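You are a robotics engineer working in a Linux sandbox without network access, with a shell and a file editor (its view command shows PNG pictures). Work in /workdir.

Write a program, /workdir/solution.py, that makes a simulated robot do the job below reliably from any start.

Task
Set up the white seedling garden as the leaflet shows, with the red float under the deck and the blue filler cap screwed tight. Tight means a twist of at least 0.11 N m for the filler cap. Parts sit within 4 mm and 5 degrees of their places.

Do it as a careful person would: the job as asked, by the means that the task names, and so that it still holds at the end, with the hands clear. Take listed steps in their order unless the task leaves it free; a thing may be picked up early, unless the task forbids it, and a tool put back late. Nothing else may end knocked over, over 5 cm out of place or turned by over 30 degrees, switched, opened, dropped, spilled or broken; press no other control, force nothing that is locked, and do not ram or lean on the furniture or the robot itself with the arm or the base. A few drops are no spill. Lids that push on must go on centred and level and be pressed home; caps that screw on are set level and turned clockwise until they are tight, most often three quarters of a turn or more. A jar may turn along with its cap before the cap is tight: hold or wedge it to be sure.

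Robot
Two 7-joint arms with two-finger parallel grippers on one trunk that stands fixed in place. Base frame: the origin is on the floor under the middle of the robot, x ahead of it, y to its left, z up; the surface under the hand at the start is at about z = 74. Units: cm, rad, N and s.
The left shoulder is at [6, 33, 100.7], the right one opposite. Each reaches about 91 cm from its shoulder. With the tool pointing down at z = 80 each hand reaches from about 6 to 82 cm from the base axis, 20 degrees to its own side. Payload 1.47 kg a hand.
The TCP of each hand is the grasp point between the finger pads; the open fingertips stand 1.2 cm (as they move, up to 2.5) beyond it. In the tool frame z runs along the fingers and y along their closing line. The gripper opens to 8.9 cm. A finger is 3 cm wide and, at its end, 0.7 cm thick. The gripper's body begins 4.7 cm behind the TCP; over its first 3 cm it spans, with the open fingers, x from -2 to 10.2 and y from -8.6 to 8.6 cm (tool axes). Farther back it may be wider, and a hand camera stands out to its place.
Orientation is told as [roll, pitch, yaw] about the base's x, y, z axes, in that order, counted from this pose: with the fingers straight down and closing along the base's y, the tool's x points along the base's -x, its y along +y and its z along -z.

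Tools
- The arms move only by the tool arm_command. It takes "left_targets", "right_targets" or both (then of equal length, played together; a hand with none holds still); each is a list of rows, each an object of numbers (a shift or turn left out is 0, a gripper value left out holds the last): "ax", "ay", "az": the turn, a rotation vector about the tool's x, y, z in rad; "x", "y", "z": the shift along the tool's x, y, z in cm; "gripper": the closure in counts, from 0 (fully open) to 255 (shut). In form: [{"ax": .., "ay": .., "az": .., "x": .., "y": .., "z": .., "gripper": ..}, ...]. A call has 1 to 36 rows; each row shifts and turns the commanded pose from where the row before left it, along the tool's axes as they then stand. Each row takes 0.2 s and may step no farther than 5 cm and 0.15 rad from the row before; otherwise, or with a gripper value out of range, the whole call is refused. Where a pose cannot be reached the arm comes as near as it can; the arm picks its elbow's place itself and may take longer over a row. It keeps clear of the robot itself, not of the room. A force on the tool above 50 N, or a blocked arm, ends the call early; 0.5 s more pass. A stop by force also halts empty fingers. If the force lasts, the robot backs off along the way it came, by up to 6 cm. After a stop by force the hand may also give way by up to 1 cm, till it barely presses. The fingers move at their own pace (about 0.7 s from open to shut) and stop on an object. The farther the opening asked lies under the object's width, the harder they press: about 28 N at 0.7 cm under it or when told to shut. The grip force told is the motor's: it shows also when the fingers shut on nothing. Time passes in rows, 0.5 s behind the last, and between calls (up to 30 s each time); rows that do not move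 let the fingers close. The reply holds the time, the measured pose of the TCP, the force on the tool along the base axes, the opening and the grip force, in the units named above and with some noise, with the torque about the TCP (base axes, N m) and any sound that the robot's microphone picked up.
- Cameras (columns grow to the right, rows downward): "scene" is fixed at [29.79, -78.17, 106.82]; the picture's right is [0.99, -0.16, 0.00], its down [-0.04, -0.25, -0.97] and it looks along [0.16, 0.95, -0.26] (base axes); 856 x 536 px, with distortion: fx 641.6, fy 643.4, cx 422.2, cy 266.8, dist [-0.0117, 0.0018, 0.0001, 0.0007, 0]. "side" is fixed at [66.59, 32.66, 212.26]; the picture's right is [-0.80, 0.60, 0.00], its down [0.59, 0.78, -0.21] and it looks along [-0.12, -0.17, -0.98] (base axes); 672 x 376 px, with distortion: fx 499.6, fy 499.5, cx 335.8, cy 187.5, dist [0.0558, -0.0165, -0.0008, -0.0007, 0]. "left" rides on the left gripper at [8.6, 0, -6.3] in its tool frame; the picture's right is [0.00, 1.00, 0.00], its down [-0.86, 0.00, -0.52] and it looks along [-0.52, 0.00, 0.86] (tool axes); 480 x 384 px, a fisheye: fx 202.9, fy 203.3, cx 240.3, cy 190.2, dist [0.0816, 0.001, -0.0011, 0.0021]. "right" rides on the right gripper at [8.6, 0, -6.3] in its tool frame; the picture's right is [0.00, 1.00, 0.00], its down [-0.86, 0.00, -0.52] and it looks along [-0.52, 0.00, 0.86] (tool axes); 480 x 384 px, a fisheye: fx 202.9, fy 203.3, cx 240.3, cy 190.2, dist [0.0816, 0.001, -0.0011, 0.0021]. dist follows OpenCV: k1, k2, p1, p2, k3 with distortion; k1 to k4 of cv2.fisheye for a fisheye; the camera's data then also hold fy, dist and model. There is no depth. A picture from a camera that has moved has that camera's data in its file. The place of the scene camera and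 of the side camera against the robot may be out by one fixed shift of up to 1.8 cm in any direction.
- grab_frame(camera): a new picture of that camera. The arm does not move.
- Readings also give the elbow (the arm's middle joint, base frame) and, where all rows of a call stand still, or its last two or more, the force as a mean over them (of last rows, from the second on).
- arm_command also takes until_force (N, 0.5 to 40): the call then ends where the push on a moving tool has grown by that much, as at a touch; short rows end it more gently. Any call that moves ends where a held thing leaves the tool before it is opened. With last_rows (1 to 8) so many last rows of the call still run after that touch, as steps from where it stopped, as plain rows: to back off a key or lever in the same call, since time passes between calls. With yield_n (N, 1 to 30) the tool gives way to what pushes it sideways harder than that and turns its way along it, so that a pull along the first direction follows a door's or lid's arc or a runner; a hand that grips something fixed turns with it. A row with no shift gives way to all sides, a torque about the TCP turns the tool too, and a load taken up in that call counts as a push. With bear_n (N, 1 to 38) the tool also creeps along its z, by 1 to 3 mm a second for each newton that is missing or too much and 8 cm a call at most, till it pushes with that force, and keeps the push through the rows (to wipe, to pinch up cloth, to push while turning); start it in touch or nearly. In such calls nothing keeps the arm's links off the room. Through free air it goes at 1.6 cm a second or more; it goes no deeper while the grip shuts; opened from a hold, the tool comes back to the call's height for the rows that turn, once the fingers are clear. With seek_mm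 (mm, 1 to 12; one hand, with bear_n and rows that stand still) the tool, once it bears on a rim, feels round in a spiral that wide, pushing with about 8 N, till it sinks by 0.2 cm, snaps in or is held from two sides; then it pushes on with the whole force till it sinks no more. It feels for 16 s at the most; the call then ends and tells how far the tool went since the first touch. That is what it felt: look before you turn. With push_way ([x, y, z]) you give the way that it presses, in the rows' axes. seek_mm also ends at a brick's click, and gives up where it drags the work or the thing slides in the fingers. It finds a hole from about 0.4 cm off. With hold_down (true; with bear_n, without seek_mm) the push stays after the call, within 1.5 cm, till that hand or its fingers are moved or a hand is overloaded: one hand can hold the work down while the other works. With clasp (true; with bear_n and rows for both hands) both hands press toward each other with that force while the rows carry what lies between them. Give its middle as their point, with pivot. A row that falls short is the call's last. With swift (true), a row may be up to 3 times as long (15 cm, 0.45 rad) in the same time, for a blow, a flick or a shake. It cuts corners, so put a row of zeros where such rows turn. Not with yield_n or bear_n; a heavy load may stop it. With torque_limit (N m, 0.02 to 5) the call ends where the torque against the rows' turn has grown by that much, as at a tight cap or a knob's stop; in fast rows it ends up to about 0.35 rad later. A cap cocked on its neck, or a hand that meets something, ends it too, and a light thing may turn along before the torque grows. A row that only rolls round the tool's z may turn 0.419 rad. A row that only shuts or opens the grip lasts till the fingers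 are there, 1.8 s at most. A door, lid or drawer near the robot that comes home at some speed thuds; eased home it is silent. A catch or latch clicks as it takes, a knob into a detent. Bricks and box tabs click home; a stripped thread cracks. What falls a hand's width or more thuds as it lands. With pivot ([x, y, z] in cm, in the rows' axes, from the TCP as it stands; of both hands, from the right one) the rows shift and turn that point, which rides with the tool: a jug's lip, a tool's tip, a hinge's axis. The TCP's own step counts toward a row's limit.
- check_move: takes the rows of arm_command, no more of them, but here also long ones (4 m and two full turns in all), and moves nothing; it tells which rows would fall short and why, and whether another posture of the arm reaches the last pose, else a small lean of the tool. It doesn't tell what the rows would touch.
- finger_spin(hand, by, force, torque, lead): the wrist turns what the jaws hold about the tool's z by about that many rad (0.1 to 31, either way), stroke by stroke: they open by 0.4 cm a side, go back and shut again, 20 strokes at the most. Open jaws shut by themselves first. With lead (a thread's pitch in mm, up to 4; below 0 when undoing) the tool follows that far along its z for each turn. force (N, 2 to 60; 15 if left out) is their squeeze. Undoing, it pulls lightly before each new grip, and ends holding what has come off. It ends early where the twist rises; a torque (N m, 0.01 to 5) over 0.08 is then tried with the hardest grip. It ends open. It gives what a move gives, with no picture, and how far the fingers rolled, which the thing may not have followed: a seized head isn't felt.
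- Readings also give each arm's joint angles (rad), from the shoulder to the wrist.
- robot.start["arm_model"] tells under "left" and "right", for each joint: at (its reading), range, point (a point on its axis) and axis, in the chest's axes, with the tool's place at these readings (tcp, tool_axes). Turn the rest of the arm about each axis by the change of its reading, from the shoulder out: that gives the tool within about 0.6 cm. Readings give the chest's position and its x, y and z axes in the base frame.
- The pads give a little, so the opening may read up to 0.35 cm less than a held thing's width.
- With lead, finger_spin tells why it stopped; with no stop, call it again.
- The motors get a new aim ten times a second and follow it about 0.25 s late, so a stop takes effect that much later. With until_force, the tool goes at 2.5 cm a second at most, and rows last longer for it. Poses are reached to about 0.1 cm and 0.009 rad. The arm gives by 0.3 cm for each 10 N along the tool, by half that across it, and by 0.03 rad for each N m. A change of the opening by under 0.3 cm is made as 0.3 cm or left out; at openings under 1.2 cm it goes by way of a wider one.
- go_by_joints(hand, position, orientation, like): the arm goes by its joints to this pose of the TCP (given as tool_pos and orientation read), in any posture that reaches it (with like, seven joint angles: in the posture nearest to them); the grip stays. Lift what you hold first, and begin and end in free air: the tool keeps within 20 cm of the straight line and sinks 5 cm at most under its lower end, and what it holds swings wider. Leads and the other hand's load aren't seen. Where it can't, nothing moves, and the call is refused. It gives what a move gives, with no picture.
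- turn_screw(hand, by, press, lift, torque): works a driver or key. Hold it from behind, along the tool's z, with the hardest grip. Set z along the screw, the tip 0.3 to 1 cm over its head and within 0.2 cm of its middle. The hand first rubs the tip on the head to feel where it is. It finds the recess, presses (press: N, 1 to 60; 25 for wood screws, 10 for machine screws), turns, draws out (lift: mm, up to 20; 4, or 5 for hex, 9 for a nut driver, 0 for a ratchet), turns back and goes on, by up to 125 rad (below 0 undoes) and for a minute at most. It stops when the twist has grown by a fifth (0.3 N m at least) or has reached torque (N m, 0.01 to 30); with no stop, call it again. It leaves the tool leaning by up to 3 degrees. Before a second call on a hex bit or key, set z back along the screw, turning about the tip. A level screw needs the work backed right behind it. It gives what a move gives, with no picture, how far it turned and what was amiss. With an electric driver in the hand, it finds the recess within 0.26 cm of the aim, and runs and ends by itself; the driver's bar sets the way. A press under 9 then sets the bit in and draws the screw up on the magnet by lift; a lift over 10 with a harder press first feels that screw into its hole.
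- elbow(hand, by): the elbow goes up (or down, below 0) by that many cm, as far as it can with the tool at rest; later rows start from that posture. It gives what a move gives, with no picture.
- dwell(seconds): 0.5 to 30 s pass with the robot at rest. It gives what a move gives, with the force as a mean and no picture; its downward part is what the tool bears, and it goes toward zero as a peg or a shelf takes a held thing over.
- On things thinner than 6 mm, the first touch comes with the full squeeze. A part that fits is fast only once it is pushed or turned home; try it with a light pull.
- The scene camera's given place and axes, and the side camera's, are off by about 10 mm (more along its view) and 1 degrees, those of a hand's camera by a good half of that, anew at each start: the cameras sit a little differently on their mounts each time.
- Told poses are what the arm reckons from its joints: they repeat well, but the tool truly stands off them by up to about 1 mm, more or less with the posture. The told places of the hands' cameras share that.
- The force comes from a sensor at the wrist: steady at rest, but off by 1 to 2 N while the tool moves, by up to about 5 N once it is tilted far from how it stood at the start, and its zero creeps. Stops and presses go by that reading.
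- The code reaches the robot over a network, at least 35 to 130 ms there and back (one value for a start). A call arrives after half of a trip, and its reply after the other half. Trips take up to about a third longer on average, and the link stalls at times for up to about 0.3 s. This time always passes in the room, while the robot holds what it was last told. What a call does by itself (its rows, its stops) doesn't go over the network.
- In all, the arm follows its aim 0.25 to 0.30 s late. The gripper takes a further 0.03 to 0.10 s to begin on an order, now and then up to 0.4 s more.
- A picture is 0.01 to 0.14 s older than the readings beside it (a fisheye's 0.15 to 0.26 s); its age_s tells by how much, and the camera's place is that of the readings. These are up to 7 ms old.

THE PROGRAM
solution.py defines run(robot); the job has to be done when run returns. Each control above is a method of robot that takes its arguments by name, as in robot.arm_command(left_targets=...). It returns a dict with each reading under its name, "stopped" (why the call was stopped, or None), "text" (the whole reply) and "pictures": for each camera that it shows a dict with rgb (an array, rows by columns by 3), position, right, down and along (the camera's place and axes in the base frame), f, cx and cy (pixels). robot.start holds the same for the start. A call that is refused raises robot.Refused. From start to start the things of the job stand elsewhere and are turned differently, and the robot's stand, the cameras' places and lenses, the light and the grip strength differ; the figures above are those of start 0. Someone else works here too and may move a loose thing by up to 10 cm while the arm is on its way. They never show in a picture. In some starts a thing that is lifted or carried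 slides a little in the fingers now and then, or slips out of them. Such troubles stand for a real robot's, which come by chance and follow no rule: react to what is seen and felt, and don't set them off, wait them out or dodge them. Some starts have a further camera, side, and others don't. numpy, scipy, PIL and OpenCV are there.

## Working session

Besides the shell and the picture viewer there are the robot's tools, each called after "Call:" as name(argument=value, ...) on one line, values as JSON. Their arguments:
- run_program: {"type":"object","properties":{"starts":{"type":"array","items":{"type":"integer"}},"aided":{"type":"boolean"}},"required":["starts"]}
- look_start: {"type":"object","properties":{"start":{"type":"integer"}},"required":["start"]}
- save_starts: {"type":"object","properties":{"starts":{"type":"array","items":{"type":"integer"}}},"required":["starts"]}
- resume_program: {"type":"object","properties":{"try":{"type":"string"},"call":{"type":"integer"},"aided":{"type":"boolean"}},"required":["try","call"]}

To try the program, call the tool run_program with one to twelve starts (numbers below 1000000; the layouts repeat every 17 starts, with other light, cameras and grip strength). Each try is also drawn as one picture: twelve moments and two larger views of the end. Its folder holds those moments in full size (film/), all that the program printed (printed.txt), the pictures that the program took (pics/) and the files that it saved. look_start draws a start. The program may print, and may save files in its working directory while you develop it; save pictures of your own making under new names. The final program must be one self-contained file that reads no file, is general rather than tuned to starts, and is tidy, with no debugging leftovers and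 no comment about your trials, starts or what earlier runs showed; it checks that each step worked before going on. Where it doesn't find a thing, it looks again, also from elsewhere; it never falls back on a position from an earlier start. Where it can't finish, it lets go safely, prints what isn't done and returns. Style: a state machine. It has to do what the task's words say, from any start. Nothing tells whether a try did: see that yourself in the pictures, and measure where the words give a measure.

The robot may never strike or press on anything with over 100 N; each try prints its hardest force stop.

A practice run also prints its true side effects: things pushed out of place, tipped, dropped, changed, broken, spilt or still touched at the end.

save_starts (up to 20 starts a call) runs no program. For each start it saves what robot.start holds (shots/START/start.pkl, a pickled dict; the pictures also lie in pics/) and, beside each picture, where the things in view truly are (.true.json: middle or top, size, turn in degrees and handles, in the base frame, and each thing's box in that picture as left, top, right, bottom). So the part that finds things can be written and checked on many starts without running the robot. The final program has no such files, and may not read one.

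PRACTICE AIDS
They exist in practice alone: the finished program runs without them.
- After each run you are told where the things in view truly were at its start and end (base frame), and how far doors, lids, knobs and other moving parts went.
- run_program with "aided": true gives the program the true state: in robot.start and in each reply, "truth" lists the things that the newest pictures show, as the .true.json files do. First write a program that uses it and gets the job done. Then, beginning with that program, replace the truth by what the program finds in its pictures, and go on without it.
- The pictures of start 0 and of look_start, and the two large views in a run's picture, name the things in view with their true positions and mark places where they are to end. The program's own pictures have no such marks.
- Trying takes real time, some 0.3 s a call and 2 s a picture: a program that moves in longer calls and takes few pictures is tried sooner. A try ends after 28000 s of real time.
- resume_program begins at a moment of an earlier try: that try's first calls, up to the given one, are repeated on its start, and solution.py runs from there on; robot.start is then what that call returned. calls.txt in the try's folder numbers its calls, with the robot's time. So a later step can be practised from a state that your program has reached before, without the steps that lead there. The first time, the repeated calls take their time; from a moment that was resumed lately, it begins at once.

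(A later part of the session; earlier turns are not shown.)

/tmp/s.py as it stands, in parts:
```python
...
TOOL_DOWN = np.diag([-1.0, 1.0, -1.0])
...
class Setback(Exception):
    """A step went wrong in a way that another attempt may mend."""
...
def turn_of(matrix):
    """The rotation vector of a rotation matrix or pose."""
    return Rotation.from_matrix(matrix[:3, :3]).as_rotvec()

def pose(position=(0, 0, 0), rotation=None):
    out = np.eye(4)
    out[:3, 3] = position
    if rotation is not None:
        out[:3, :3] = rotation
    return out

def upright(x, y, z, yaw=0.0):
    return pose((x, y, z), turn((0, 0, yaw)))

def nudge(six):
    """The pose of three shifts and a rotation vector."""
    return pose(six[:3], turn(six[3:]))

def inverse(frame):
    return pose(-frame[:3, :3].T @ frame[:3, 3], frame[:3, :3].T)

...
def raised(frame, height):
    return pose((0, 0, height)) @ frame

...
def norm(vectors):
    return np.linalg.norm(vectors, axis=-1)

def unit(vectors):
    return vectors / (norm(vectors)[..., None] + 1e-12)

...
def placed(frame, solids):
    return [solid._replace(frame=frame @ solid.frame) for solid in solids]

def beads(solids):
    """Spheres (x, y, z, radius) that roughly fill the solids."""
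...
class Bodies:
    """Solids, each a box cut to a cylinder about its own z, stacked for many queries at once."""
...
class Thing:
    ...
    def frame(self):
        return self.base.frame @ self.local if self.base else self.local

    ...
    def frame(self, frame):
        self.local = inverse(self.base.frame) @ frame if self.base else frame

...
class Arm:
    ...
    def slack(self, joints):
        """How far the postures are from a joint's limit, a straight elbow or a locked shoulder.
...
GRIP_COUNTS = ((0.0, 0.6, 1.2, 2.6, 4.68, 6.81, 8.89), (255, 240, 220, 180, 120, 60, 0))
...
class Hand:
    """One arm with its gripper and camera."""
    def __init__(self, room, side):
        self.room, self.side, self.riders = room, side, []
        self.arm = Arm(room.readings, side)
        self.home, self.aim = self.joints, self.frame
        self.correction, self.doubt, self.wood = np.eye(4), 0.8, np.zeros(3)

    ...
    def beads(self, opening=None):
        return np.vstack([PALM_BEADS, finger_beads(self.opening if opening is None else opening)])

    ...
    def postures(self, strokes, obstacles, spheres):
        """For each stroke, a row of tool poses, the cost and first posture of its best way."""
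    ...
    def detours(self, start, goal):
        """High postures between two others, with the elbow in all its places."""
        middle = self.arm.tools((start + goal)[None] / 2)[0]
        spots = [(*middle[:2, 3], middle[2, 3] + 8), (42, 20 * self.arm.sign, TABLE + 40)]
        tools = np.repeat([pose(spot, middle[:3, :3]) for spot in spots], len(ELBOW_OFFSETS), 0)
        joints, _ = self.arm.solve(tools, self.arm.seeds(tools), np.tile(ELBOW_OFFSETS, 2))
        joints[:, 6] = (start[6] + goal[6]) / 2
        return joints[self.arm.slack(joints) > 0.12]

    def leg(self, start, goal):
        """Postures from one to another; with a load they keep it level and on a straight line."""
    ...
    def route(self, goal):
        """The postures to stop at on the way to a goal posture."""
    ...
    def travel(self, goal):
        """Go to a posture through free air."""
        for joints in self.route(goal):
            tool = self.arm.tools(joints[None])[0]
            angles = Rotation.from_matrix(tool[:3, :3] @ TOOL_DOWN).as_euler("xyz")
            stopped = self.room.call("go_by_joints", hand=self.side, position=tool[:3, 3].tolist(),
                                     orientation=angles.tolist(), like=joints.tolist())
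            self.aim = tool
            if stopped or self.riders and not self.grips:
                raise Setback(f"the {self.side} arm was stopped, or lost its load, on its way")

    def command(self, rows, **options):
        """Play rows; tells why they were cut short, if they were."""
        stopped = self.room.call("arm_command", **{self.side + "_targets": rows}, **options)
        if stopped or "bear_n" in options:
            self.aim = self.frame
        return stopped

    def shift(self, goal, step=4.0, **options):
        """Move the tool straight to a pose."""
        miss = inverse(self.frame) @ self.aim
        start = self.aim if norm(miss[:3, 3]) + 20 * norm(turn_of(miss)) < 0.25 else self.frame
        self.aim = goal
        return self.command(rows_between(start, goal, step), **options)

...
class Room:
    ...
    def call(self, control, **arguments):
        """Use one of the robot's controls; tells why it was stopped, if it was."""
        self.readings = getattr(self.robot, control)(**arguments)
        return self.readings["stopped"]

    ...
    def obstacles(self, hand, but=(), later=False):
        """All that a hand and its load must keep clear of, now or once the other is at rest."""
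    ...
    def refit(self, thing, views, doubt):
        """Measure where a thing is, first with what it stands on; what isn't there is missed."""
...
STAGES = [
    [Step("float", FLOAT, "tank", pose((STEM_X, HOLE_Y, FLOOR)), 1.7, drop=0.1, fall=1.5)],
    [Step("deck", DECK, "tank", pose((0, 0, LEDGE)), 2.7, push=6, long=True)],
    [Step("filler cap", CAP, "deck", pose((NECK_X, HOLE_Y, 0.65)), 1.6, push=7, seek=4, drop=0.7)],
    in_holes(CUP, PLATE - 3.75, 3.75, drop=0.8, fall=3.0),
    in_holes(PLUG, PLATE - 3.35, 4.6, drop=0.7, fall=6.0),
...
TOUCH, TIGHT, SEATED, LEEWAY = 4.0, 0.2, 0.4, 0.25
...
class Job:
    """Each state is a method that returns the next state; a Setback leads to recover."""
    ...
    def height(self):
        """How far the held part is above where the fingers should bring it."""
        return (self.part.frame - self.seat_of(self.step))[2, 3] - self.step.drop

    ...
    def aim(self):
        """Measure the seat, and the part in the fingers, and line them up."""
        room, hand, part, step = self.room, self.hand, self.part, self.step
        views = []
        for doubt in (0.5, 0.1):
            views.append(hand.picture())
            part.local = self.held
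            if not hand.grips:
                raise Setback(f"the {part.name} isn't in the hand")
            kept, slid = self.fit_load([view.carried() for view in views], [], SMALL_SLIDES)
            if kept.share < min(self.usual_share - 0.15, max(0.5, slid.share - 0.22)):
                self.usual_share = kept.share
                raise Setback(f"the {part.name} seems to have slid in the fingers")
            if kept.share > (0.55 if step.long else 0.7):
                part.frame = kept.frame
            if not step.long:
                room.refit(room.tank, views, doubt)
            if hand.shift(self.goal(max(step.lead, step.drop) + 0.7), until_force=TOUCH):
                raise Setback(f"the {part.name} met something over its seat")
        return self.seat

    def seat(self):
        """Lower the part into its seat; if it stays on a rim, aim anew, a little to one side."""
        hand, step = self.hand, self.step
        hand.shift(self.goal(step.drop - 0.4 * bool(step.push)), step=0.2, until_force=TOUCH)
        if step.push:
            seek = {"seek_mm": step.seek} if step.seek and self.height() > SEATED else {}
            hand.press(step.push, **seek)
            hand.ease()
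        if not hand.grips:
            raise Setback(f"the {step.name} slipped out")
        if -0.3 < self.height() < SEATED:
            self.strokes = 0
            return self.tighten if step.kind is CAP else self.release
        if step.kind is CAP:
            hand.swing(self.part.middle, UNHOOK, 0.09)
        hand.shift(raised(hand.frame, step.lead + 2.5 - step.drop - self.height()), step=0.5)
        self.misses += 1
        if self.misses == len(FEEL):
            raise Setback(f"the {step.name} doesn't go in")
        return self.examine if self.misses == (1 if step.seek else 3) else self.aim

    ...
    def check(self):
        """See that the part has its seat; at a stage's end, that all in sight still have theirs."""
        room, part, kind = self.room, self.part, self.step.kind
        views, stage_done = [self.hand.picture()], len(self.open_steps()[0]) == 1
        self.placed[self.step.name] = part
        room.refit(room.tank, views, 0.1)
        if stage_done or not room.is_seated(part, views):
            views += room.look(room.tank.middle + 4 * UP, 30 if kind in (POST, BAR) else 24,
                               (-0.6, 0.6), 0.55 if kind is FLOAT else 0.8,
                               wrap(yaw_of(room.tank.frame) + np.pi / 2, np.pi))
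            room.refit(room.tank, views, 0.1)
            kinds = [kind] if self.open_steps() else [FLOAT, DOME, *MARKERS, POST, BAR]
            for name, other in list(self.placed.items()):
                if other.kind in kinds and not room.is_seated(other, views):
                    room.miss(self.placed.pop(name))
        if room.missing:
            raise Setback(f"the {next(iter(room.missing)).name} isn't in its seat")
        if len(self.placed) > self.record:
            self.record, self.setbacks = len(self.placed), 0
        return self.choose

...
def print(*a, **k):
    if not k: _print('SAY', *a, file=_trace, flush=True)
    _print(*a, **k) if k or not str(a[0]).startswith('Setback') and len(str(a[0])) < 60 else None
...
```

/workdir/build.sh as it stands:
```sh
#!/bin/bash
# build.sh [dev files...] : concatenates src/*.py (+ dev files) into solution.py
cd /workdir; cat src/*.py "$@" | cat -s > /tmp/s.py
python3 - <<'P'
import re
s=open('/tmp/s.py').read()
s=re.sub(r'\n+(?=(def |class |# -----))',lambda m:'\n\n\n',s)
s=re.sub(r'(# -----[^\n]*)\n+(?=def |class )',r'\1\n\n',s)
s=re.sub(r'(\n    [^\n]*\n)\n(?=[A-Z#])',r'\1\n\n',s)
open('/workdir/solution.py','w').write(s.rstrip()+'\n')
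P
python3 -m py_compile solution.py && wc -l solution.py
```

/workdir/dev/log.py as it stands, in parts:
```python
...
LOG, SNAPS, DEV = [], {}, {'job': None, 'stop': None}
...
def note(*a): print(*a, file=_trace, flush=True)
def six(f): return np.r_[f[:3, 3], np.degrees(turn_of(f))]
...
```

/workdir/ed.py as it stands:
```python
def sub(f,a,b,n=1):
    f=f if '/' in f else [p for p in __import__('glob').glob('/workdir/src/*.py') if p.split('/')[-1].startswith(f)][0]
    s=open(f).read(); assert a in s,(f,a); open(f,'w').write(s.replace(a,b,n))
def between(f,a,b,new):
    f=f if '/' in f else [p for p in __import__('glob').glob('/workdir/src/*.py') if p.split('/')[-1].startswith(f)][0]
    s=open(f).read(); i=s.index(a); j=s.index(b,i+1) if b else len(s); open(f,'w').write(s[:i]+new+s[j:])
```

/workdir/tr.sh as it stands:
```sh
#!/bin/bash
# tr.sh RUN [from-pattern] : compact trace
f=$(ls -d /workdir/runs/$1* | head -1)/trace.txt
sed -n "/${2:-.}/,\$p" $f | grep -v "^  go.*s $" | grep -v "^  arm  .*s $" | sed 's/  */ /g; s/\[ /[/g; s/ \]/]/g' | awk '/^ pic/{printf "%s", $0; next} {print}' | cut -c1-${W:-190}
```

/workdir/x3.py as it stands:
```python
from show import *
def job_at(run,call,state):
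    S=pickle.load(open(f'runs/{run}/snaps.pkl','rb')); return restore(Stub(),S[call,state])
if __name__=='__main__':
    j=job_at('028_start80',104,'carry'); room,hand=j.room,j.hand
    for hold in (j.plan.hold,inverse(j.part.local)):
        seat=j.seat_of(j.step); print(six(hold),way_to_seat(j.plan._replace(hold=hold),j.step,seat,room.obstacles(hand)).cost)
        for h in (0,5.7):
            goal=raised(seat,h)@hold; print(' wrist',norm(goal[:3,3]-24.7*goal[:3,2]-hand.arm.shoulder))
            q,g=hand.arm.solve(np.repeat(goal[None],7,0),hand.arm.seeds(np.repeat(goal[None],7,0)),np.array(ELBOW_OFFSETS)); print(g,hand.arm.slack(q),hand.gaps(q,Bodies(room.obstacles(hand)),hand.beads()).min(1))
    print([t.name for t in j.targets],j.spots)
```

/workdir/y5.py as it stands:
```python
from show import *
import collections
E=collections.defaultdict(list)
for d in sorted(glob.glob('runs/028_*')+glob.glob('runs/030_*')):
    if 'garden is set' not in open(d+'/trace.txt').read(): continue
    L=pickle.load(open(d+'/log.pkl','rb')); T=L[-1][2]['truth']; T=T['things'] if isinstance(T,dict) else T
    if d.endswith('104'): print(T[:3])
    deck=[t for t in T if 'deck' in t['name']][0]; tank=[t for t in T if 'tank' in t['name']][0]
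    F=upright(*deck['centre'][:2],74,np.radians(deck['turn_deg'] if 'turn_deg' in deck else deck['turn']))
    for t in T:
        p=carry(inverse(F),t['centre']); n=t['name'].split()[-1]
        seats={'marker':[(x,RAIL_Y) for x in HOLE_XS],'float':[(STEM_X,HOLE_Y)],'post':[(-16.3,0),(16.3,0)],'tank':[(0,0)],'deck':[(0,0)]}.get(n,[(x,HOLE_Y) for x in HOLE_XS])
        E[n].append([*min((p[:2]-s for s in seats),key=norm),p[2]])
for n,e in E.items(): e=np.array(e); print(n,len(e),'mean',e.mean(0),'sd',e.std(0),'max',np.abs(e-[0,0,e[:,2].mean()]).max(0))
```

```bash
cd /workdir && sed -n '/\[155\] TIGHTEN/,/RELEASE/p' runs/030_start104/trace.txt | sed 's/  */ /g; s/\[ /[/g' | cut -c1-150; grep "APPROACH.*cap " runs/030_start104/trace.txt; sed -i "s/deck\['turn_deg'\] if 'turn_deg' in deck else deck\['turn'\]/deck['yaw']/; s/key=norm),p\[2\]\]/key=norm),p[2],t['tilt']]/; s/e-\[0,0,e\[:,2\].mean()\]/e-[0,0,e[:,2].mean(),0]/; /print(T\[:3\])/d" y5.py; python3 y5.py
```

```text
[155] TIGHTEN t=270 off [0.25 0.08 0.74 -0.15 -0.06 -60.72]
 arm {'torque_limit': 0.15,'bear_n': 6} [69.09,-23.19,84.33] m[0.19 -0.26 -0.14] F [0.1,2.3,6.4] T [-0.15,0.21,0.03] w 3.51 g 28.2 el -25.89 5.0s 
 arm [69.05,-23.19,84.33] m[-0.04 0. 0. ] F [2.9,3.1,0.5] T [-0.15,0.07,-0.01] w 3.51 g 27.8 el -25.9 0.9s 
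 arm [68.95,-23.37,84.31] m[-0.1 -0.18 -0.02] F [0.3,0.4,0.2] T [-0.07,0.03,0.0] w 4.33 g 0.1 el -26.0 1.1s 
 arm [69.05,-23.06,83.93] m[-0.07 -0.22 -0. ] F [-0.6,-0.3,-0.1] T [0.04,-0.11,0.01] w 4.33 g 0.1 el -25.8 0.9s 
 arm [69.19,-22.54,83.91] m[0.07 0.3 -0.02] F [0.2,0.2,-0.3] T [-0.04,0.01,0.0] w 4.33 g 0.1 el -32.11 5.2s 
 arm [69.16,-22.87,83.92] m[0.04 -0.03 -0.01] F [-0.2,-0.1,0.1] T [0.0,-0.04,0.01] w 4.33 g 0.1 el -32.31 0.9s 
 arm [69.15,-22.86,83.89] m[0.03 -0.02 -0.04] F [-2.2,0.9,0.1] T [-0.03,0.02,0.0] w 3.55 g 27.5 el -32.21 1.6s 
 arm {'torque_limit': 0.15,'bear_n': 6} [69.26,-23.16,83.73] m[0.14 -0.32 -0.2 ] F [-2.3,-1.4,5.8] T [-0.22,-0.08,0.04] w 3.55 g 28.0 el -26.71 6.9s 
 arm [69.22,-23.17,83.73] m[-0.04 -0.01 0. ] F [1.1,-2.8,2.2] T [-0.07,0.04,0.04] w 3.55 g 27.9 el -26.7 0.9s 
 arm [69.21,-23.17,83.73] m[-0.01 0. 0. ] F [-0.1,0.6,0.0] T [-0.1,-0.03,0.01] w 4.37 g 0.0 el -26.7 1.5s 
 arm [68.96,-22.45,83.72] m[-0.16 0.39 -0.21] F [0.1,0.7,-0.3] T [-0.11,0.0,0.01] w 4.37 g 0.1 el -26.49 1.1s 
 arm [69.28,-23.25,83.77] m[0.16 -0.41 -0.16] F [-0.1,0.8,-0.3] T [-0.13,-0.02,0.02] w 4.37 g 0.1 el -33.1 5.2s 
 arm [69.11,-22.83,83.95] m[-0.01 0.01 0.02] F [-0.1,0.2,-0.4] T [-0.04,-0.02,0.0] w 4.37 g 0.1 el -32.9 0.9s 
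 arm [69.07,-22.89,83.91] m[-0.05 -0.05 -0.02] F [-0.4,0.2,-0.3] T [0.06,-0.11,0.01] w 3.51 g 27.8 el -32.99 1.1s 
 arm {'torque_limit': 0.15,'bear_n': 6} [69.25,-23.05,83.76] m[0.13 -0.21 -0.17] F [-3.3,-3.7,7.0] T [-0.02,-0.06,0.03] w 3.51 g 28.2 el -27.38 7.0s 
 arm [69.22,-23.05,83.76] m[-0.03 0. 0. ] F [-0.1,-3.4,1.8] T [0.06,-0.05,0.03] w 3.51 g 27.8 el -27.4 0.9s 
 arm [69.14,-22.7,83.66] m[-0.08 0.35 -0.1 ] F [0.3,0.3,-0.1] T [-0.05,0.02,0.01] w 4.33 g 0.0 el -27.3 1.1s 
 arm [69.18,-22.9,83.87] m[0.06 -0.06 -0.06] F [-0.1,0.2,-0.4] T [-0.04,-0.02,0.01] w 4.33 g 0.0 el -27.41 0.9s 
 arm [69.07,-22.73,83.91] m[-0.05 0.11 -0.02] F [-0.3,0.5,-0.3] T [-0.08,-0.07,0.0] w 4.33 g 0.0 el -33.7 5.1s 
 arm [69.0,-22.85,83.88] m[-0.12 -0.01 -0.05] F [-0.3,0.4,-0.3] T [-0.06,-0.08,0.01] w 4.33 g 0.1 el -33.69 0.9s 
 arm [69.07,-22.89,83.94] m[-0.05 -0.05 0.01] F [-0.2,0.4,0.2] T [-0.06,-0.09,0.01] w 3.51 g 28.2 el -33.7 1.7s 
 arm {'torque_limit': 0.15,'bear_n': 6} [69.28,-23.01,83.75] m[0.16 -0.17 -0.18] F [-1.2,-2.3,5.3] T [-0.01,0.04,0.03] w 3.51 g 27.8 el -28.2 7.1s 
 arm [69.27,-23.01,83.75] m[-0.01 0. 0. ] F [0.7,-2.6,1.7] T [-0.01,-0.05,0.03] w 3.51 g 27.5 el -28.2 0.9s 
 arm [69.16,-22.75,83.67] m[-0.11 0.26 -0.08] F [-0.4,0.2,-0.2] T [-0.03,-0.07,0.01] w 4.33 g 0.0 el -28.12 1.1s 
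 arm [69.12,-22.83,83.86] m[-0. 0.01 -0.07] F [-0.3,0.6,-0.1] T [-0.09,-0.05,0.0] w 4.33 g 0.0 el -28.0 0.9s 
 arm [69.18,-22.85,83.89] m[0.06 -0.01 -0.04] F [-0.1,-0.2,-0.2] T [0.02,-0.05,-0.01] w 4.33 g 0.0 el -34.4 5.2s 
 arm [69.13,-22.83,83.92] m[0.01 0.01 -0.01] F [0.0,0.5,0.1] T [-0.09,-0.01,0.0] w 4.33 g 0.1 el -34.4 0.9s 
 arm [69.13,-22.85,83.93] m[0.01 -0.01 -0. ] F [-1.8,-1.6,0.5] T [-0.06,-0.02,0.01] w 3.55 g 28.3 el -34.4 1.3s 
 arm {'torque_limit': 0.15,'bear_n': 6} [69.28,-22.93,83.78] m[0.16 -0.09 -0.15] F [0.5,0.3,0.2] T [-0.1,0.09,-0.13] w 3.55 g 27.9 el -29.5 6.5s stopp
 arm {'bear_n': 6} [69.34,-22.92,83.78] m[0.07 0.02 0. ] F [-4.1,-1.2,7.8] T [-0.13,0.1,0.19] w 3.55 g 27.6 el -29.39 1.3s 
 dwell [-4.1, -1.3, 7.7] [-0.1, 0.1, 0.18]
 arm {'bear_n': 6} [69.34,-22.93,83.78] m[0.01 0. 0. ] F [-3.7,-1.2,6.0] T [-0.1,0.01,0.21] w 3.55 g 28.2 el -29.3 1.4s 
 dwell [-3.7, -1.1, 6.2] [-0.11, 0.02, 0.21]
 arm [69.33,-22.93,83.78] m[-0.01 0. 0. ] F [-0.8,-0.3,0.2] T [-0.1,-0.11,0.22] w 3.55 g 28.7 el -29.3 0.9s 
[194] RELEASE t=356 off [0.06 0.24 -0. 0.04 0.71 -82.9 ]
[126] APPROACH t=215 filler cap [ 38.35 -31.9 ] right cost 0.6 tilt 0.00
tank 16 mean [ 0.   -0.03  3.5   0.  ] sd [0.06 0.05 0.   0.  ] max [0.1  0.11 0.   0.  ]
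float 16 mean [-0.04 -0.2   4.64  4.25] sd [ 0.25  0.69  0.24 16.46] max [ 0.97  2.84  0.94 68.  ]
deck 16 mean [0.  0.  7.1 0. ] sd [0. 0. 0. 0.] max [0. 0. 0. 0.]
cup 48 mean [-0.   -0.02  5.2   0.  ] sd [0.08 0.08 0.   0.  ] max [0.15 0.18 0.   0.  ]
plug 48 mean [-0.01 -0.01  5.7   0.  ] sd [0.09 0.1  0.   0.  ] max [0.21 0.28 0.   0.  ]
dome 48 mean [-0.01 -0.04  9.1   0.  ] sd [0.1  0.08 0.   0.  ] max [0.21 0.2  0.   0.  ]
marker 48 mean [-0.01  0.02  9.    0.  ] sd [0.06 0.05 0.   0.  ] max [0.13 0.15 0.   0.  ]
post 16 mean [-0.01 -0.06 11.5   0.  ] sd [0.05 0.08 0.   0.  ] max [0.1 0.2 0.  0. ]
```

```bash
cd /workdir && python3 - <<'E'
from ed import *
sub('g','''        self.home, self.aim = self.joints, self.frame
''','''        self.home, self.aim, self.trail = self.joints, self.frame, [self.joints]
''')
sub('g','''        """High postures between two others, with the elbow in all its places."""''','''        """High postures between two others, with the elbow in all its places, and the way back."""''')
sub('g','''        return joints[self.arm.slack(joints) > 0.12]

    def leg''','''        return [*joints[self.arm.slack(joints) > 0.12], *self.trail[-5:-1] * (not self.riders)]

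    def leg''')
sub('g','''            self.aim = tool
            if stopped''','''            self.aim = tool
            self.trail.append(joints)
            if stopped''')
sub('j','''        if -0.3 < self.height() < SEATED:
''','''        if -0.3 < self.height() < (SEATED if step.push else max(SEATED, (step.lead - step.drop) / 2)):
''')
sub('j','''        self.placed[self.step.name] = part
        room.refit(room.tank, views, 0.1)''','''        self.placed[self.step.name] = part
        room.refit(room.tank, views, 0.4)''')
sub('j','max(0.5, slid.share - 0.22)','max(0.45, slid.share - 0.22)')
E
./build.sh && cat > y6.py <<'E'
from x3 import *
import time
j=job_at('030_start101',21,'recover'); room=j.room; h=room.left
h.trail=[np.array(q) for q in ([-0.35,-0.31,0.59,2.05,0.17,1.35,-2.67],[0.42,0.17,0.03,1.58,-0.01,1.39,-1.42],[0.53,0.5,-0.68,1.38,0.47,1.71,-1.08],[1.03,0.99,-1.97,1.23,1.26,1.9,-0.67],[1.13,1.13,-1.94,1.48,1.32,1.78,-0.76])]
y = min(32, room.wall - 22); print(room.wall)
tools = [[upright(30, y, 114, yaw) @ pose(rotation=TOOL_DOWN)] for yaw in range(6)]
costs, joints = h.postures(tools, Bodies(room.obstacles(h)), h.beads()); print(costs)
for tr in (h.trail,[]):
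  h.trail=tr
  for q in joints[np.argsort(costs)][:3]:
    t=time.time()
    try: print(q,'\n',h.route(q),time.time()-t)
    except Unreachable as e: print(q,e,time.time()-t)
E
python3 y6.py
```

```text
1926 solution.py
48.5
[1.63 0.6  0.56 0.56 0.6  0.64]
[-0.38 -0.8   0.34  2.14  0.25  1.77 -1.23] 
 [[ 1.03  0.99 -1.97  1.23  1.26  1.9  -0.67]
 [ 0.53  0.5  -0.68  1.38  0.47  1.71 -1.08]
 [ 0.42  0.17  0.03  1.58 -0.01  1.39 -1.42]
 [-0.38 -0.8   0.34  2.14  0.25  1.77 -1.23]] 0.3322751522064209
[-0.38 -0.8   0.34  2.14  0.25  1.77 -0.23] 
 [[ 1.03  0.99 -1.97  1.23  1.26  1.9  -0.67]
 [ 0.53  0.5  -0.68  1.38  0.47  1.71 -1.08]
 [ 0.42  0.17  0.03  1.58 -0.01  1.39 -1.42]
 [-0.38 -0.8   0.34  2.14  0.25  1.77 -0.23]] 0.5000441074371338
[-0.38 -0.8   0.34  2.14  0.25  1.77 -2.23] 
 [[ 1.03  0.99 -1.97  1.23  1.26  1.9  -0.67]
 [ 0.53  0.5  -0.68  1.38  0.47  1.71 -1.08]
 [ 0.42  0.17  0.03  1.58 -0.01  1.39 -1.42]
 [-0.38 -0.8   0.34  2.14  0.25  1.77 -2.23]] 0.3117520809173584
[-0.38 -0.8   0.34  2.14  0.25  1.77 -1.23] the left arm has no clear way 0.33530569076538086
[-0.38 -0.8   0.34  2.14  0.25  1.77 -0.23] the left arm has no clear way 0.31226515769958496
[-0.38 -0.8   0.34  2.14  0.25  1.77 -2.23] the left arm has no clear way 0.26235198974609375
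```

```bash
cd /workdir && for s in 91 97 104; do echo "== $s"; W=140 ./tr.sh 030_start$s | grep -B3 -A11 "seems to have slid" | grep -v "RECOVER\|until_force': 8\|AIM\|CARRY"; done
```

```text
== 91
 arm {'until_force': 4.0} [74.17,11.46,86.75] m[-0.01 -0.05 0.02] F [0.1,-0.2,0.6] T [0.02,0.03,0.0] w 4.76 g 22.8 el 24.41 2.4s 
 pic 60 fit net cup 0.45 41 d [-0. -0. 0.04 -0.01 0.01 0.] e [-0.2 -0.1 -0.]
 best net cup 0.58 57 d [-0.39 0.01 0.45 0.01 -2.72 -0.] lean 0.05 e [0.3 0.1 -0.4]
SAY Setback: the net cup seems to have slid in the fingers
[313] EXAMINE t=507
 pic 61 pic 62 pic 63 fit net cup 0.57 97 d [-0.05 0.01 0.07 -0.01 -0.02 0.] e [-0.1 -0. -0.]
 best net cup 0.59 105 d [-0.2 0.05 0.13 -0.05 1.73 0.] lean 0.03 e [-0.1 0. -0.1]
 pic 64 fit net cup 0.53 25 d [-0. 0.02 0.03 -0.03 0.02 0.] e [-0.1 0. -0.1]
 best net cup 0.58 30 d [-0.4 -0. 0.4 0.02 -1.6 -0.] lean 0.03 e [0.4 0.1 -0.4]
 fit tank 0.84 292 d [0.01 0. 0. 0. 0. -0.] e [-0.1 -0. 0.]
 arm {'until_force': 4.0} [74.17,11.47,86.78] m[0.03 -0.02 -0.01] F [-0.2,-0.3,0.7] T [0.04,-0.01,0.01] w 4.76 g 22.8 el 24.5 2.4s 
--
 pic 132 fit post 0.66 13 d [-0.02 -0. -0.03 0. 0.02 -0.]
 best post 0.94 95 d [-0.64 -0.02 0.38 0.02 -0.52 0.01] lean 0.01
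SAY Setback: the post seems to have slid in the fingers
[669] EXAMINE t=1031
 pic 133 pic 134 pic 135 fit post 0.72 159 d [-0.1 -0. -0.05 -0.04 -0.75 -0.04]
 best post 0.68 210 d [-0.78 -0.02 0.52 0.03 -0.39 0.02] lean 0.01
 pic 136 fit post 0.56 10 d [0.02 -0.01 0.01 0. -0.01 -0.]
 best post 0.96 94 d [0.6 -0.06 -0.45 0.06 1.47 0.03] lean 0.03
 fit tank 0.88 70 d [0.05 -0.01 0. 0. 0. 0.17] e [-0. 0.1 0.]
 arm {'until_force': 4.0} [72.62,20.34,97.67] m[0.02 0.01 0.11] F [1.0,0.5,-0.2] T [-0.08,0.09,0.1] w 1.4 g 24.2 el -16.4 2.4s 
== 97
 pic 141 fit lamp bar 0.28 42 d [0. -0.08 0.05 0.28 -0.35 -0.21]
 best lamp bar 0.29 42 d [1.12 -0.08 -0.27 0.26 -0.21 -0.2] lean 0.01
SAY Setback: the lamp bar seems to have slid in the fingers
[703] EXAMINE t=988
 pic 142 pic 143 pic 144 pic 145 fit lamp bar 0.45 336 d [-0.12 -0.08 0.07 0.53 -0.15 -0.3]
 best lamp bar 0.45 338 d [-0.15 -0.08 0.08 0.48 -0.14 -0.29] lean 0.01
 fit tank 0.70 909 d [-0.11 0.12 0. 0. 0. 0.09] e [0.1 0.1 0.]
 pic 146 fit lamp bar 0.26 39 d [0. 0. 0.04 0.12 0.01 0.07]
 best lamp bar 0.27 39 d [1.44 0. -0.4 0.15 -0.04 0.08] lean 0.01
 arm {'until_force': 4.0} [70.76,-9.7,98.99] m[0.03 -0.01 0.03] F [0.5,0.8,-1.5] T [-0.2,0.05,0.02] w 4.19 g 27.5 el -27.2 1.8s 
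== 104
 arm {'until_force': 4.0} [67.18,5.47,97.53] m[0. -0. -0.05] F [-0.1,0.9,-0.3] T [-0.12,-0.02,-0.03] w 1.37 g 27.7 el -20.28 3.1s 
 pic 128 fit post 0.50 80 d [-0.02 0.04 -0.06 -0.09 0.38 -0.02]
 best post 0.51 88 d [-1.36 -0.01 2.03 -0.07 -0.19 -0.02] lean 0.00
SAY Setback: the post seems to have slid in the fingers
[634] EXAMINE t=1000
 pic 129 pic 130 pic 131 pic 132 fit post 0.66 259 d [-0.13 0.02 -0.13 -0.19 -0.53 -0.05]
 best post 0.65 261 d [-0.14 0.02 -0.22 -0.08 -0.34 -0.02] lean 0.00
 pic 133 fit post 0.55 45 d [0.05 0. 0.07 0.01 0.08 0.]
 best post 0.63 56 d [0.1 0.02 1.14 -0.08 0.12 -0.02] lean 0.00
 fit tank 0.62 218 d [0.01 0. 0. 0. 0. -0.01] e [0.1 0. 0.]
 arm {'until_force': 4.0} [67.34,5.57,97.48] m[0. 0.03 -0.02] F [-0.4,1.0,-0.4] T [-0.15,-0.07,-0.04] w 1.37 g 27.9 el -20.42 2.4s 
```

```bash
cd /workdir && cat > dev/drop.py <<'E'
# practice hook: let go of some parts on purpose during their carry, or grip them off their planned hold
def _rng():
    if 'rng' not in DEV:
        r = DEV['rng'] = np.random.default_rng(int(abs(sum(DEV['start']['left_joint angles']) * 1e6 + LOG[0][2]['rgb'].sum())) if LOG else 1)
        groups = [[s.name for s in st] for st in STAGES]
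        picks = r.choice(len(groups), size=NDROPS + NSLIDES, replace=False, p=np.array(WEIGHTS) / sum(WEIGHTS))
        names = [str(r.choice(groups[k])) for k in picks]
        DEV['drops'], DEV['slides'] = names[:NDROPS], names[NDROPS:]
        note('HOOK plan', DEV['drops'], DEV['slides'])
    return DEV['rng']
NDROPS, NSLIDES, WEIGHTS = 3, 0, [1, .4, 1, 2, 2, 2, 1.5, 1, .4]
_travel = Hand.travel
def travel(self, goal):
    job = DEV['job']; r = _rng()
    if self.riders and DEV['state'] == 'carry' and job.step.base and job.step.name in DEV['drops']:
        stops = np.vstack([self.joints, self.route(goal)]); DEV['drops'].remove(job.step.name)
        places = self.arm.tools(stops)[:, :3, 3]; s = np.r_[0, np.cumsum(norm(np.diff(places, axis=0)) + 1e-3)]
        u = r.uniform(0, .95) * s[-1]; k = np.searchsorted(s, u)
        for joints in list(stops[1:k]) + [np.array([np.interp(u, s, c) for c in stops.T])]:
            tool = self.arm.tools(joints[None])[0]
            self.room.call("go_by_joints", hand=self.side, position=tool[:3, 3].tolist(), orientation=Rotation.from_matrix(tool[:3, :3] @ TOOL_DOWN).as_euler("xyz").tolist(), like=joints.tolist())
            self.trail.append(joints)
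        way = unit(places[k] - places[k - 1]) * min(2.0, (s[k] - u) / 3); way[2] = max(way[2], 0)
        d = dict(zip('xyz', (self.frame[:3, :3].T @ way).tolist()))
        note('HOOK drop', job.step.name, 'at', job.part.middle)
        self.command([{**d, 'gripper': int(np.interp(self.opening + 2, *GRIP_COUNTS))}, d, d]); self.set_opening(0); self.aim = self.frame
        raise Setback(f"the {self.side} arm was stopped, or lost its load, on its way")
    _travel(self, goal)
Hand.travel = travel
_open_to = Hand.set_opening
def set_opening(self, opening):
    job = DEV['job']; r = _rng()
    if opening == 0 and DEV['state'] == 'grasp' and job.step.name in DEV['slides']:
        DEV['slides'].remove(job.step.name); first = self.frame
        off = pose((0, 0, r.uniform(0, 0.6))) @ first @ nudge((r.uniform(-1, 1), 0, 0, 0, r.uniform(-.2, .2), 0)); off = raised(off, 1.6 * norm(turn_of(inverse(first) @ off)))
        self.shift(off, until_force=3); DEV['fake'] = inverse(first) @ job.part.frame
        note('HOOK slide', job.step.name, six(inverse(self.frame) @ first))
    _open_to(self, opening)
Hand.set_opening = set_opening
_carry = Job.carry
def _fooled(job):
    if DEV.get('fake') is not None: job.part.local = DEV.pop('fake')
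    return _carry(job)
_fooled.__name__ = 'carry'
Job.carry = _fooled
E
./build.sh dev/log.py dev/drop.py
```

```text
2168 solution.py
```

Call:
run_program(starts=[106,107,109,110,111,112], aided=true)

```text
start 106: the program ran to its end; ended at 1084 s after 740 calls; force stops 0; side effects: none; picture: runs/031_start106/film.png
truly, at the start (base frame, cm): garden tank middle [62.9, 3.7, 77.5], turned -84.0 degrees; level float middle [34.9, -14.2, 78.1], turned 172.0 degrees; garden deck middle [38.8, 7.3, 75.1], turned -91.0 degrees; net cup middle [43.2, 28.5, 76.5], turned -95.0 degrees; seedling plug middle [48.7, 37.7, 76.6], turned 138.0 degrees; clear dome middle [34.6, 33.7, 76.3], turned 69.0 degrees; kale marker middle [52.9, -21.5, 77.5], turned -94.0 degrees; net cup middle [57.5, 31.0, 76.5], turned -61.0 degrees; seedling plug middle [70.3, 31.3, 76.6], turned -143.0 degrees; clear dome middle [76.3, 42.7, 76.3], turned 78.0 degrees; basil marker middle [57.9, -21.8, 77.5], turned -94.0 degrees; net cup middle [49.9, 48.8, 76.5], turned -36.0 degrees; seedling plug middle [61.9, 39.8, 76.6], turned 109.0 degrees; clear dome middle [36.4, 53.1, 76.3], turned -147.0 degrees; chard marker middle [47.9, -21.2, 77.5], turned -94.0 degrees; lamp post middle [64.7, -19.5, 83.5], turned -94.0 degrees
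truly, at the end (base frame, cm): garden tank middle [62.2, 3.7, 77.5], turned -86.0 degrees; level float middle [62.6, 15.9, 78.7], turned -140.0 degrees; garden deck middle [62.2, 3.7, 81.1], turned -86.0 degrees; net cup middle [63.5, 3.8, 79.2], turned -133.0 degrees; seedling plug middle [62.8, 10.7, 79.7], turned 141.0 degrees; clear dome middle [63.4, 3.8, 83.1], turned 44.0 degrees; kale marker middle [57.9, 10.2, 83.0], turned -86.0 degrees; net cup middle [62.9, 10.7, 79.2], turned -72.0 degrees; seedling plug middle [63.5, 3.9, 79.7], turned -174.0 degrees; clear dome middle [62.8, 10.7, 83.1], turned 50.0 degrees; basil marker middle [58.4, 3.4, 83.0], turned -85.0 degrees; net cup middle [63.9, -2.9, 79.2], turned -52.0 degrees; seedling plug middle [63.8, -3.0, 79.7], turned 68.0 degrees; clear dome middle [63.9, -2.9, 83.1], turned 158.0 degrees; chard marker middle [56.0, -23.3, 76.2], turned -23.0 degrees; lamp post middle [64.6, -19.6, 83.5], turned -93.0 degrees
No hand has a way to take the yellow marker.

start 107: the program ran to its end; ended at 273 s after 169 calls; force stops 0; side effects: none; picture: runs/031_start107/film.png
truly, at the start (base frame, cm): garden tank middle [66.8, -1.6, 77.5], turned -86.0 degrees; level float middle [45.9, -18.6, 78.1], turned 153.0 degrees; garden deck middle [43.9, 0.1, 75.1], turned -89.0 degrees; net cup middle [42.3, 26.0, 76.5], turned -83.0 degrees; seedling plug middle [58.1, 44.4, 76.6], turned 26.0 degrees; clear dome middle [56.0, 30.9, 76.3], turned -2.0 degrees; kale marker middle [57.3, -28.2, 77.5], turned -82.0 degrees; net cup middle [52.2, 21.6, 76.5], turned -67.0 degrees; seedling plug middle [41.7, 37.8, 76.6], turned -113.0 degrees; clear dome middle [66.4, 38.6, 76.3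], turned 50.0 degrees; basil marker middle [62.2, -27.5, 77.5], turned -82.0 degrees; net cup middle [70.2, 22.8, 76.5], turned 50.0 degrees; seedling plug middle [44.4, 51.2, 76.6], turned 32.0 degrees; clear dome middle [84.5, 36.1, 76.3], turned -87.0 degrees; chard marker middle [52.3, -28.9, 77.5], turned -82.0 degrees; lamp post middle [68.4, -23.9, 83.5], turned -82.0 degrees
truly, at the end (base frame, cm): garden tank middle [66.8, -1.6, 77.5], turned -86.0 degrees; level float middle [67.1, 10.5, 78.7], turned -173.0 degrees; garden deck middle [66.8, -1.7, 81.1], turned -86.0 degrees; net cup middle [42.3, 26.0, 76.5], turned -83.0 degrees; seedling plug middle [58.1, 44.4, 76.6], turned 26.0 degrees; clear dome middle [56.0, 30.9, 76.3], turned -2.0 degrees; kale marker middle [57.3, -28.2, 77.5], turned -82.0 degrees; net cup middle [52.2, 21.6, 76.5], turned -67.0 degrees; seedling plug middle [41.7, 37.8, 76.6], turned -113.0 degrees; clear dome middle [66.4, 38.6, 76.3], turned 50.0 degrees; basil marker middle [62.2, -27.5, 77.5], turned -82.0 degrees; net cup middle [70.2, 22.8, 76.5], turned 50.0 degrees; seedling plug middle [44.4, 51.2, 76.6], turned 32.0 degrees; clear dome middle [84.5, 36.1, 76.3], turned -87.0 degrees; chard marker middle [52.3, -28.9, 77.5], turned -82.0 degrees; lamp post middle [68.4, -23.9, 83.5], turned -82.0 degrees
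No hand has a way to take the cap.

start 109: the program ran to its end; ended at 295 s after 171 calls; force stops 0; side effects: none; picture: runs/031_start109/film.png
truly, at the start (base frame, cm): garden tank middle [51.8, -9.8, 77.5], turned -86.0 degrees; level float middle [32.2, -36.8, 78.1], turned -26.0 degrees; garden deck middle [28.8, -13.9, 75.1], turned -89.0 degrees; net cup middle [23.2, 21.9, 76.5], turned -30.0 degrees; seedling plug middle [24.2, 7.1, 76.6], turned 22.0 degrees; clear dome middle [32.6, 12.7, 76.3], turned 173.0 degrees; kale marker middle [44.6, -37.8, 77.5], turned -84.0 degrees; net cup middle [47.0, 16.5, 76.5], turned -113.0 degrees; seedling plug middle [76.5, 18.6, 76.6], turned 75.0 degrees; clear dome middle [36.1, 24.0, 76.3], turned 157.0 degrees; basil marker middle [49.6, -37.3, 77.5], turned -84.0 degrees; net cup middle [52.5, 27.4, 76.5], turned 123.0 degrees; seedling plug middle [67.9, 28.3, 76.6], turned 134.0 degrees; clear dome middle [57.6, 35.9, 76.3], turned 8.0 degrees; chard marker middle [39.7, -38.3, 77.5], turned -84.0 degrees; lamp post middle [55.9, -33.9, 83.5], turned -84.0 degrees
truly, at the end (base frame, cm): garden tank middle [51.8, -9.8, 77.5], turned -86.0 degrees; level float middle [52.3, 2.5, 78.7], turned -38.0 degrees; garden deck middle [51.9, -9.8, 81.1], turned -86.0 degrees; net cup middle [23.2, 21.9, 76.5], turned -30.0 degrees; seedling plug middle [24.2, 7.1, 76.6], turned 22.0 degrees; clear dome middle [32.6, 12.7, 76.3], turned 173.0 degrees; kale marker middle [44.6, -37.8, 77.5], turned -84.0 degrees; net cup middle [47.0, 16.5, 76.5], turned -113.0 degrees; seedling plug middle [76.5, 18.6, 76.6], turned 75.0 degrees; clear dome middle [36.1, 24.0, 76.3], turned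 157.0 degrees; basil marker middle [49.6, -37.3, 77.5], turned -84.0 degrees; net cup middle [52.5, 27.4, 76.5], turned 123.0 degrees; seedling plug middle [67.9, 28.3, 76.6], turned 134.0 degrees; clear dome middle [57.6, 35.9, 76.3], turned 8.0 degrees; chard marker middle [39.7, -38.3, 77.5], turned -84.0 degrees; lamp post middle [55.9, -33.9, 83.5], turned -84.0 degrees
No hand has a way to take the cap.

start 110: the program ran to its end; ended at 1215 s after 787 calls; force stops 0; side effects: none; picture: runs/031_start110/film.png
truly, at the start (base frame, cm): garden tank middle [64.6, -6.9, 77.5], turned -91.0 degrees; level float middle [46.4, -31.0, 78.1], turned 65.0 degrees; garden deck middle [42.3, -5.5, 75.1], turned -90.0 degrees; net cup middle [46.4, 18.4, 76.5], turned 6.0 degrees; seedling plug middle [45.0, 25.2, 76.6], turned 8.0 degrees; clear dome middle [42.7, 36.8, 76.3], turned -149.0 degrees; kale marker middle [57.0, -34.5, 77.5], turned -89.0 degrees; net cup middle [62.3, 21.5, 76.5], turned -140.0 degrees; seedling plug middle [39.1, 26.4, 76.6], turned -36.0 degrees; clear dome middle [78.3, 28.5, 76.3], turned 18.0 degrees; basil marker middle [62.0, -34.4, 77.5], turned -89.0 degrees; net cup middle [51.5, 42.6, 76.5], turned -88.0 degrees; seedling plug middle [58.0, 34.1, 76.6], turned 71.0 degrees; clear dome middle [84.3, 37.8, 76.3], turned -96.0 degrees; chard marker middle [52.0, -34.5, 77.5], turned -89.0 degrees; lamp post middle [68.5, -31.5, 83.5], turned -89.0 degrees
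truly, at the end (base frame, cm): garden tank middle [64.6, -6.9, 77.5], turned -91.0 degrees; level float middle [65.9, 5.3, 78.7], turned 49.0 degrees; garden deck middle [64.6, -6.8, 81.1], turned -91.0 degrees; net cup middle [65.8, -6.8, 79.2], turned 15.0 degrees; seedling plug middle [65.9, 0.0, 79.7], turned -3.0 degrees; clear dome middle [65.8, -0.1, 83.1], turned 103.0 degrees; kale marker middle [60.9, -0.1, 83.0], turned -91.0 degrees; net cup middle [65.9, 0.0, 79.2], turned -151.0 degrees; seedling plug middle [65.8, -6.9, 79.7], turned 37.0 degrees; clear dome middle [65.7, -6.8, 83.1], turned -12.0 degrees; basil marker middle [59.5, -26.5, 74.1], turned -89.0 degrees; net cup middle [65.8, -13.6, 79.2], turned 126.0 degrees; seedling plug middle [65.9, -13.7, 79.7], turned 164.0 degrees; clear dome middle [65.8, -13.5, 83.1], turned -144.0 degrees; chard marker middle [60.7, -13.7, 83.0], turned -90.0 degrees; lamp post middle [68.5, -31.5, 83.5], turned -89.0 degrees
No hand has a way to take the purple marker.

start 111: the program ran to its end; ended at 1159 s after 768 calls; force stops 0; side effects: none; picture: runs/031_start111/film.png
truly, at the start (base frame, cm): garden tank middle [56.8, -7.6, 77.5], turned -93.0 degrees; level float middle [30.8, -29.3, 78.1], turned 46.0 degrees; garden deck middle [34.5, -10.0, 75.1], turned -90.0 degrees; net cup middle [28.7, 16.0, 76.5], turned -47.0 degrees; seedling plug middle [32.5, 23.6, 76.6], turned -145.0 degrees; clear dome middle [48.0, 22.5, 76.3], turned -111.0 degrees; kale marker middle [49.0, -37.8, 77.5], turned -90.0 degrees; net cup middle [45.5, 14.0, 76.5], turned -90.0 degrees; seedling plug middle [37.1, 14.1, 76.6], turned -168.0 degrees; clear dome middle [47.8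, 39.3, 76.3], turned -32.0 degrees; basil marker middle [54.0, -37.8, 77.5], turned -90.0 degrees; net cup middle [73.6, 33.3, 76.5], turned -16.0 degrees; seedling plug middle [55.4, 36.3, 76.6], turned -73.0 degrees; clear dome middle [58.0, 17.2, 76.3], turned 90.0 degrees; chard marker middle [44.0, -37.7, 77.5], turned -90.0 degrees; lamp post middle [60.6, -35.1, 83.5], turned -90.0 degrees
truly, at the end (base frame, cm): garden tank middle [56.2, -7.6, 77.5], turned -95.0 degrees; level float middle [58.6, 4.4, 78.7], turned 114.0 degrees; garden deck middle [56.2, -7.5, 81.1], turned -95.0 degrees; net cup middle [57.4, -7.6, 79.2], turned 10.0 degrees; seedling plug middle [57.5, -7.7, 79.7], turned -175.0 degrees; clear dome middle [57.4, -7.6, 83.1], turned -147.0 degrees; kale marker middle [53.0, -0.4, 83.0], turned -95.0 degrees; net cup middle [58.0, -0.8, 79.2], turned -110.0 degrees; seedling plug middle [58.0, -0.9, 79.7], turned 177.0 degrees; clear dome middle [56.6, -14.4, 83.1], turned 160.0 degrees; basil marker middle [52.3, -7.2, 83.0], turned -95.0 degrees; net cup middle [56.6, -14.4, 79.2], turned -140.0 degrees; seedling plug middle [56.7, -14.3, 79.7], turned 163.0 degrees; clear dome middle [58.0, -0.8, 83.1], turned 70.0 degrees; chard marker middle [45.1, -30.3, 75.2], turned 16.0 degrees; lamp post middle [60.5, -35.1, 83.5], turned -91.0 degrees
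No hand has a way to take the yellow marker.

start 112: the program ran to its end; ended at 286 s after 168 calls; force stops 0; side effects: none; picture: runs/031_start112/film.png
truly, at the start (base frame, cm): garden tank middle [63.3, -11.2, 77.5], turned -84.0 degrees; level float middle [39.1, -40.2, 78.1], turned 135.0 degrees; garden deck middle [38.7, -7.1, 75.1], turned -89.0 degrees; net cup middle [35.3, 16.5, 76.5], turned 53.0 degrees; seedling plug middle [44.0, 14.4, 76.6], turned -88.0 degrees; clear dome middle [39.0, 36.0, 76.3], turned 127.0 degrees; kale marker middle [52.9, -38.5, 77.5], turned -80.0 degrees; net cup middle [49.1, 26.0, 76.5], turned -172.0 degrees; seedling plug middle [50.0, 33.7, 76.6], turned -68.0 degrees; clear dome middle [75.5, 34.4, 76.3], turned -46.0 degrees; basil marker middle [57.8, -37.6, 77.5], turned -80.0 degrees; net cup middle [58.0, 16.6, 76.5], turned 5.0 degrees; seedling plug middle [67.5, 21.0, 76.6], turned -15.0 degrees; clear dome middle [62.5, 28.3, 76.3], turned 39.0 degrees; chard marker middle [47.9, -39.4, 77.5], turned -80.0 degrees; lamp post middle [63.8, -33.8, 83.5], turned -80.0 degrees
truly, at the end (base frame, cm): garden tank middle [63.3, -11.2, 77.5], turned -84.0 degrees; level float middle [63.3, 1.0, 78.7], turned 141.0 degrees; garden deck middle [63.4, -11.3, 81.1], turned -84.0 degrees; net cup middle [35.3, 16.5, 76.5], turned 53.0 degrees; seedling plug middle [44.0, 14.4, 76.6], turned -88.0 degrees; clear dome middle [39.0, 36.0, 76.3], turned 127.0 degrees; kale marker middle [52.9, -38.5, 77.5], turned -80.0 degrees; net cup middle [49.1, 26.0, 76.5], turned -172.0 degrees; seedling plug middle [50.0, 33.7, 76.6], turned -68.0 degrees; clear dome middle [75.5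, 34.4, 76.3], turned -46.0 degrees; basil marker middle [57.8, -37.6, 77.5], turned -80.0 degrees; net cup middle [58.0, 16.6, 76.5], turned 5.0 degrees; seedling plug middle [67.5, 21.0, 76.6], turned -15.0 degrees; clear dome middle [62.5, 28.3, 76.3], turned 39.0 degrees; chard marker middle [47.9, -39.4, 77.5], turned -80.0 degrees; lamp post middle [63.8, -33.8, 83.5], turned -80.0 degrees
No hand has a way to take the cap.
```

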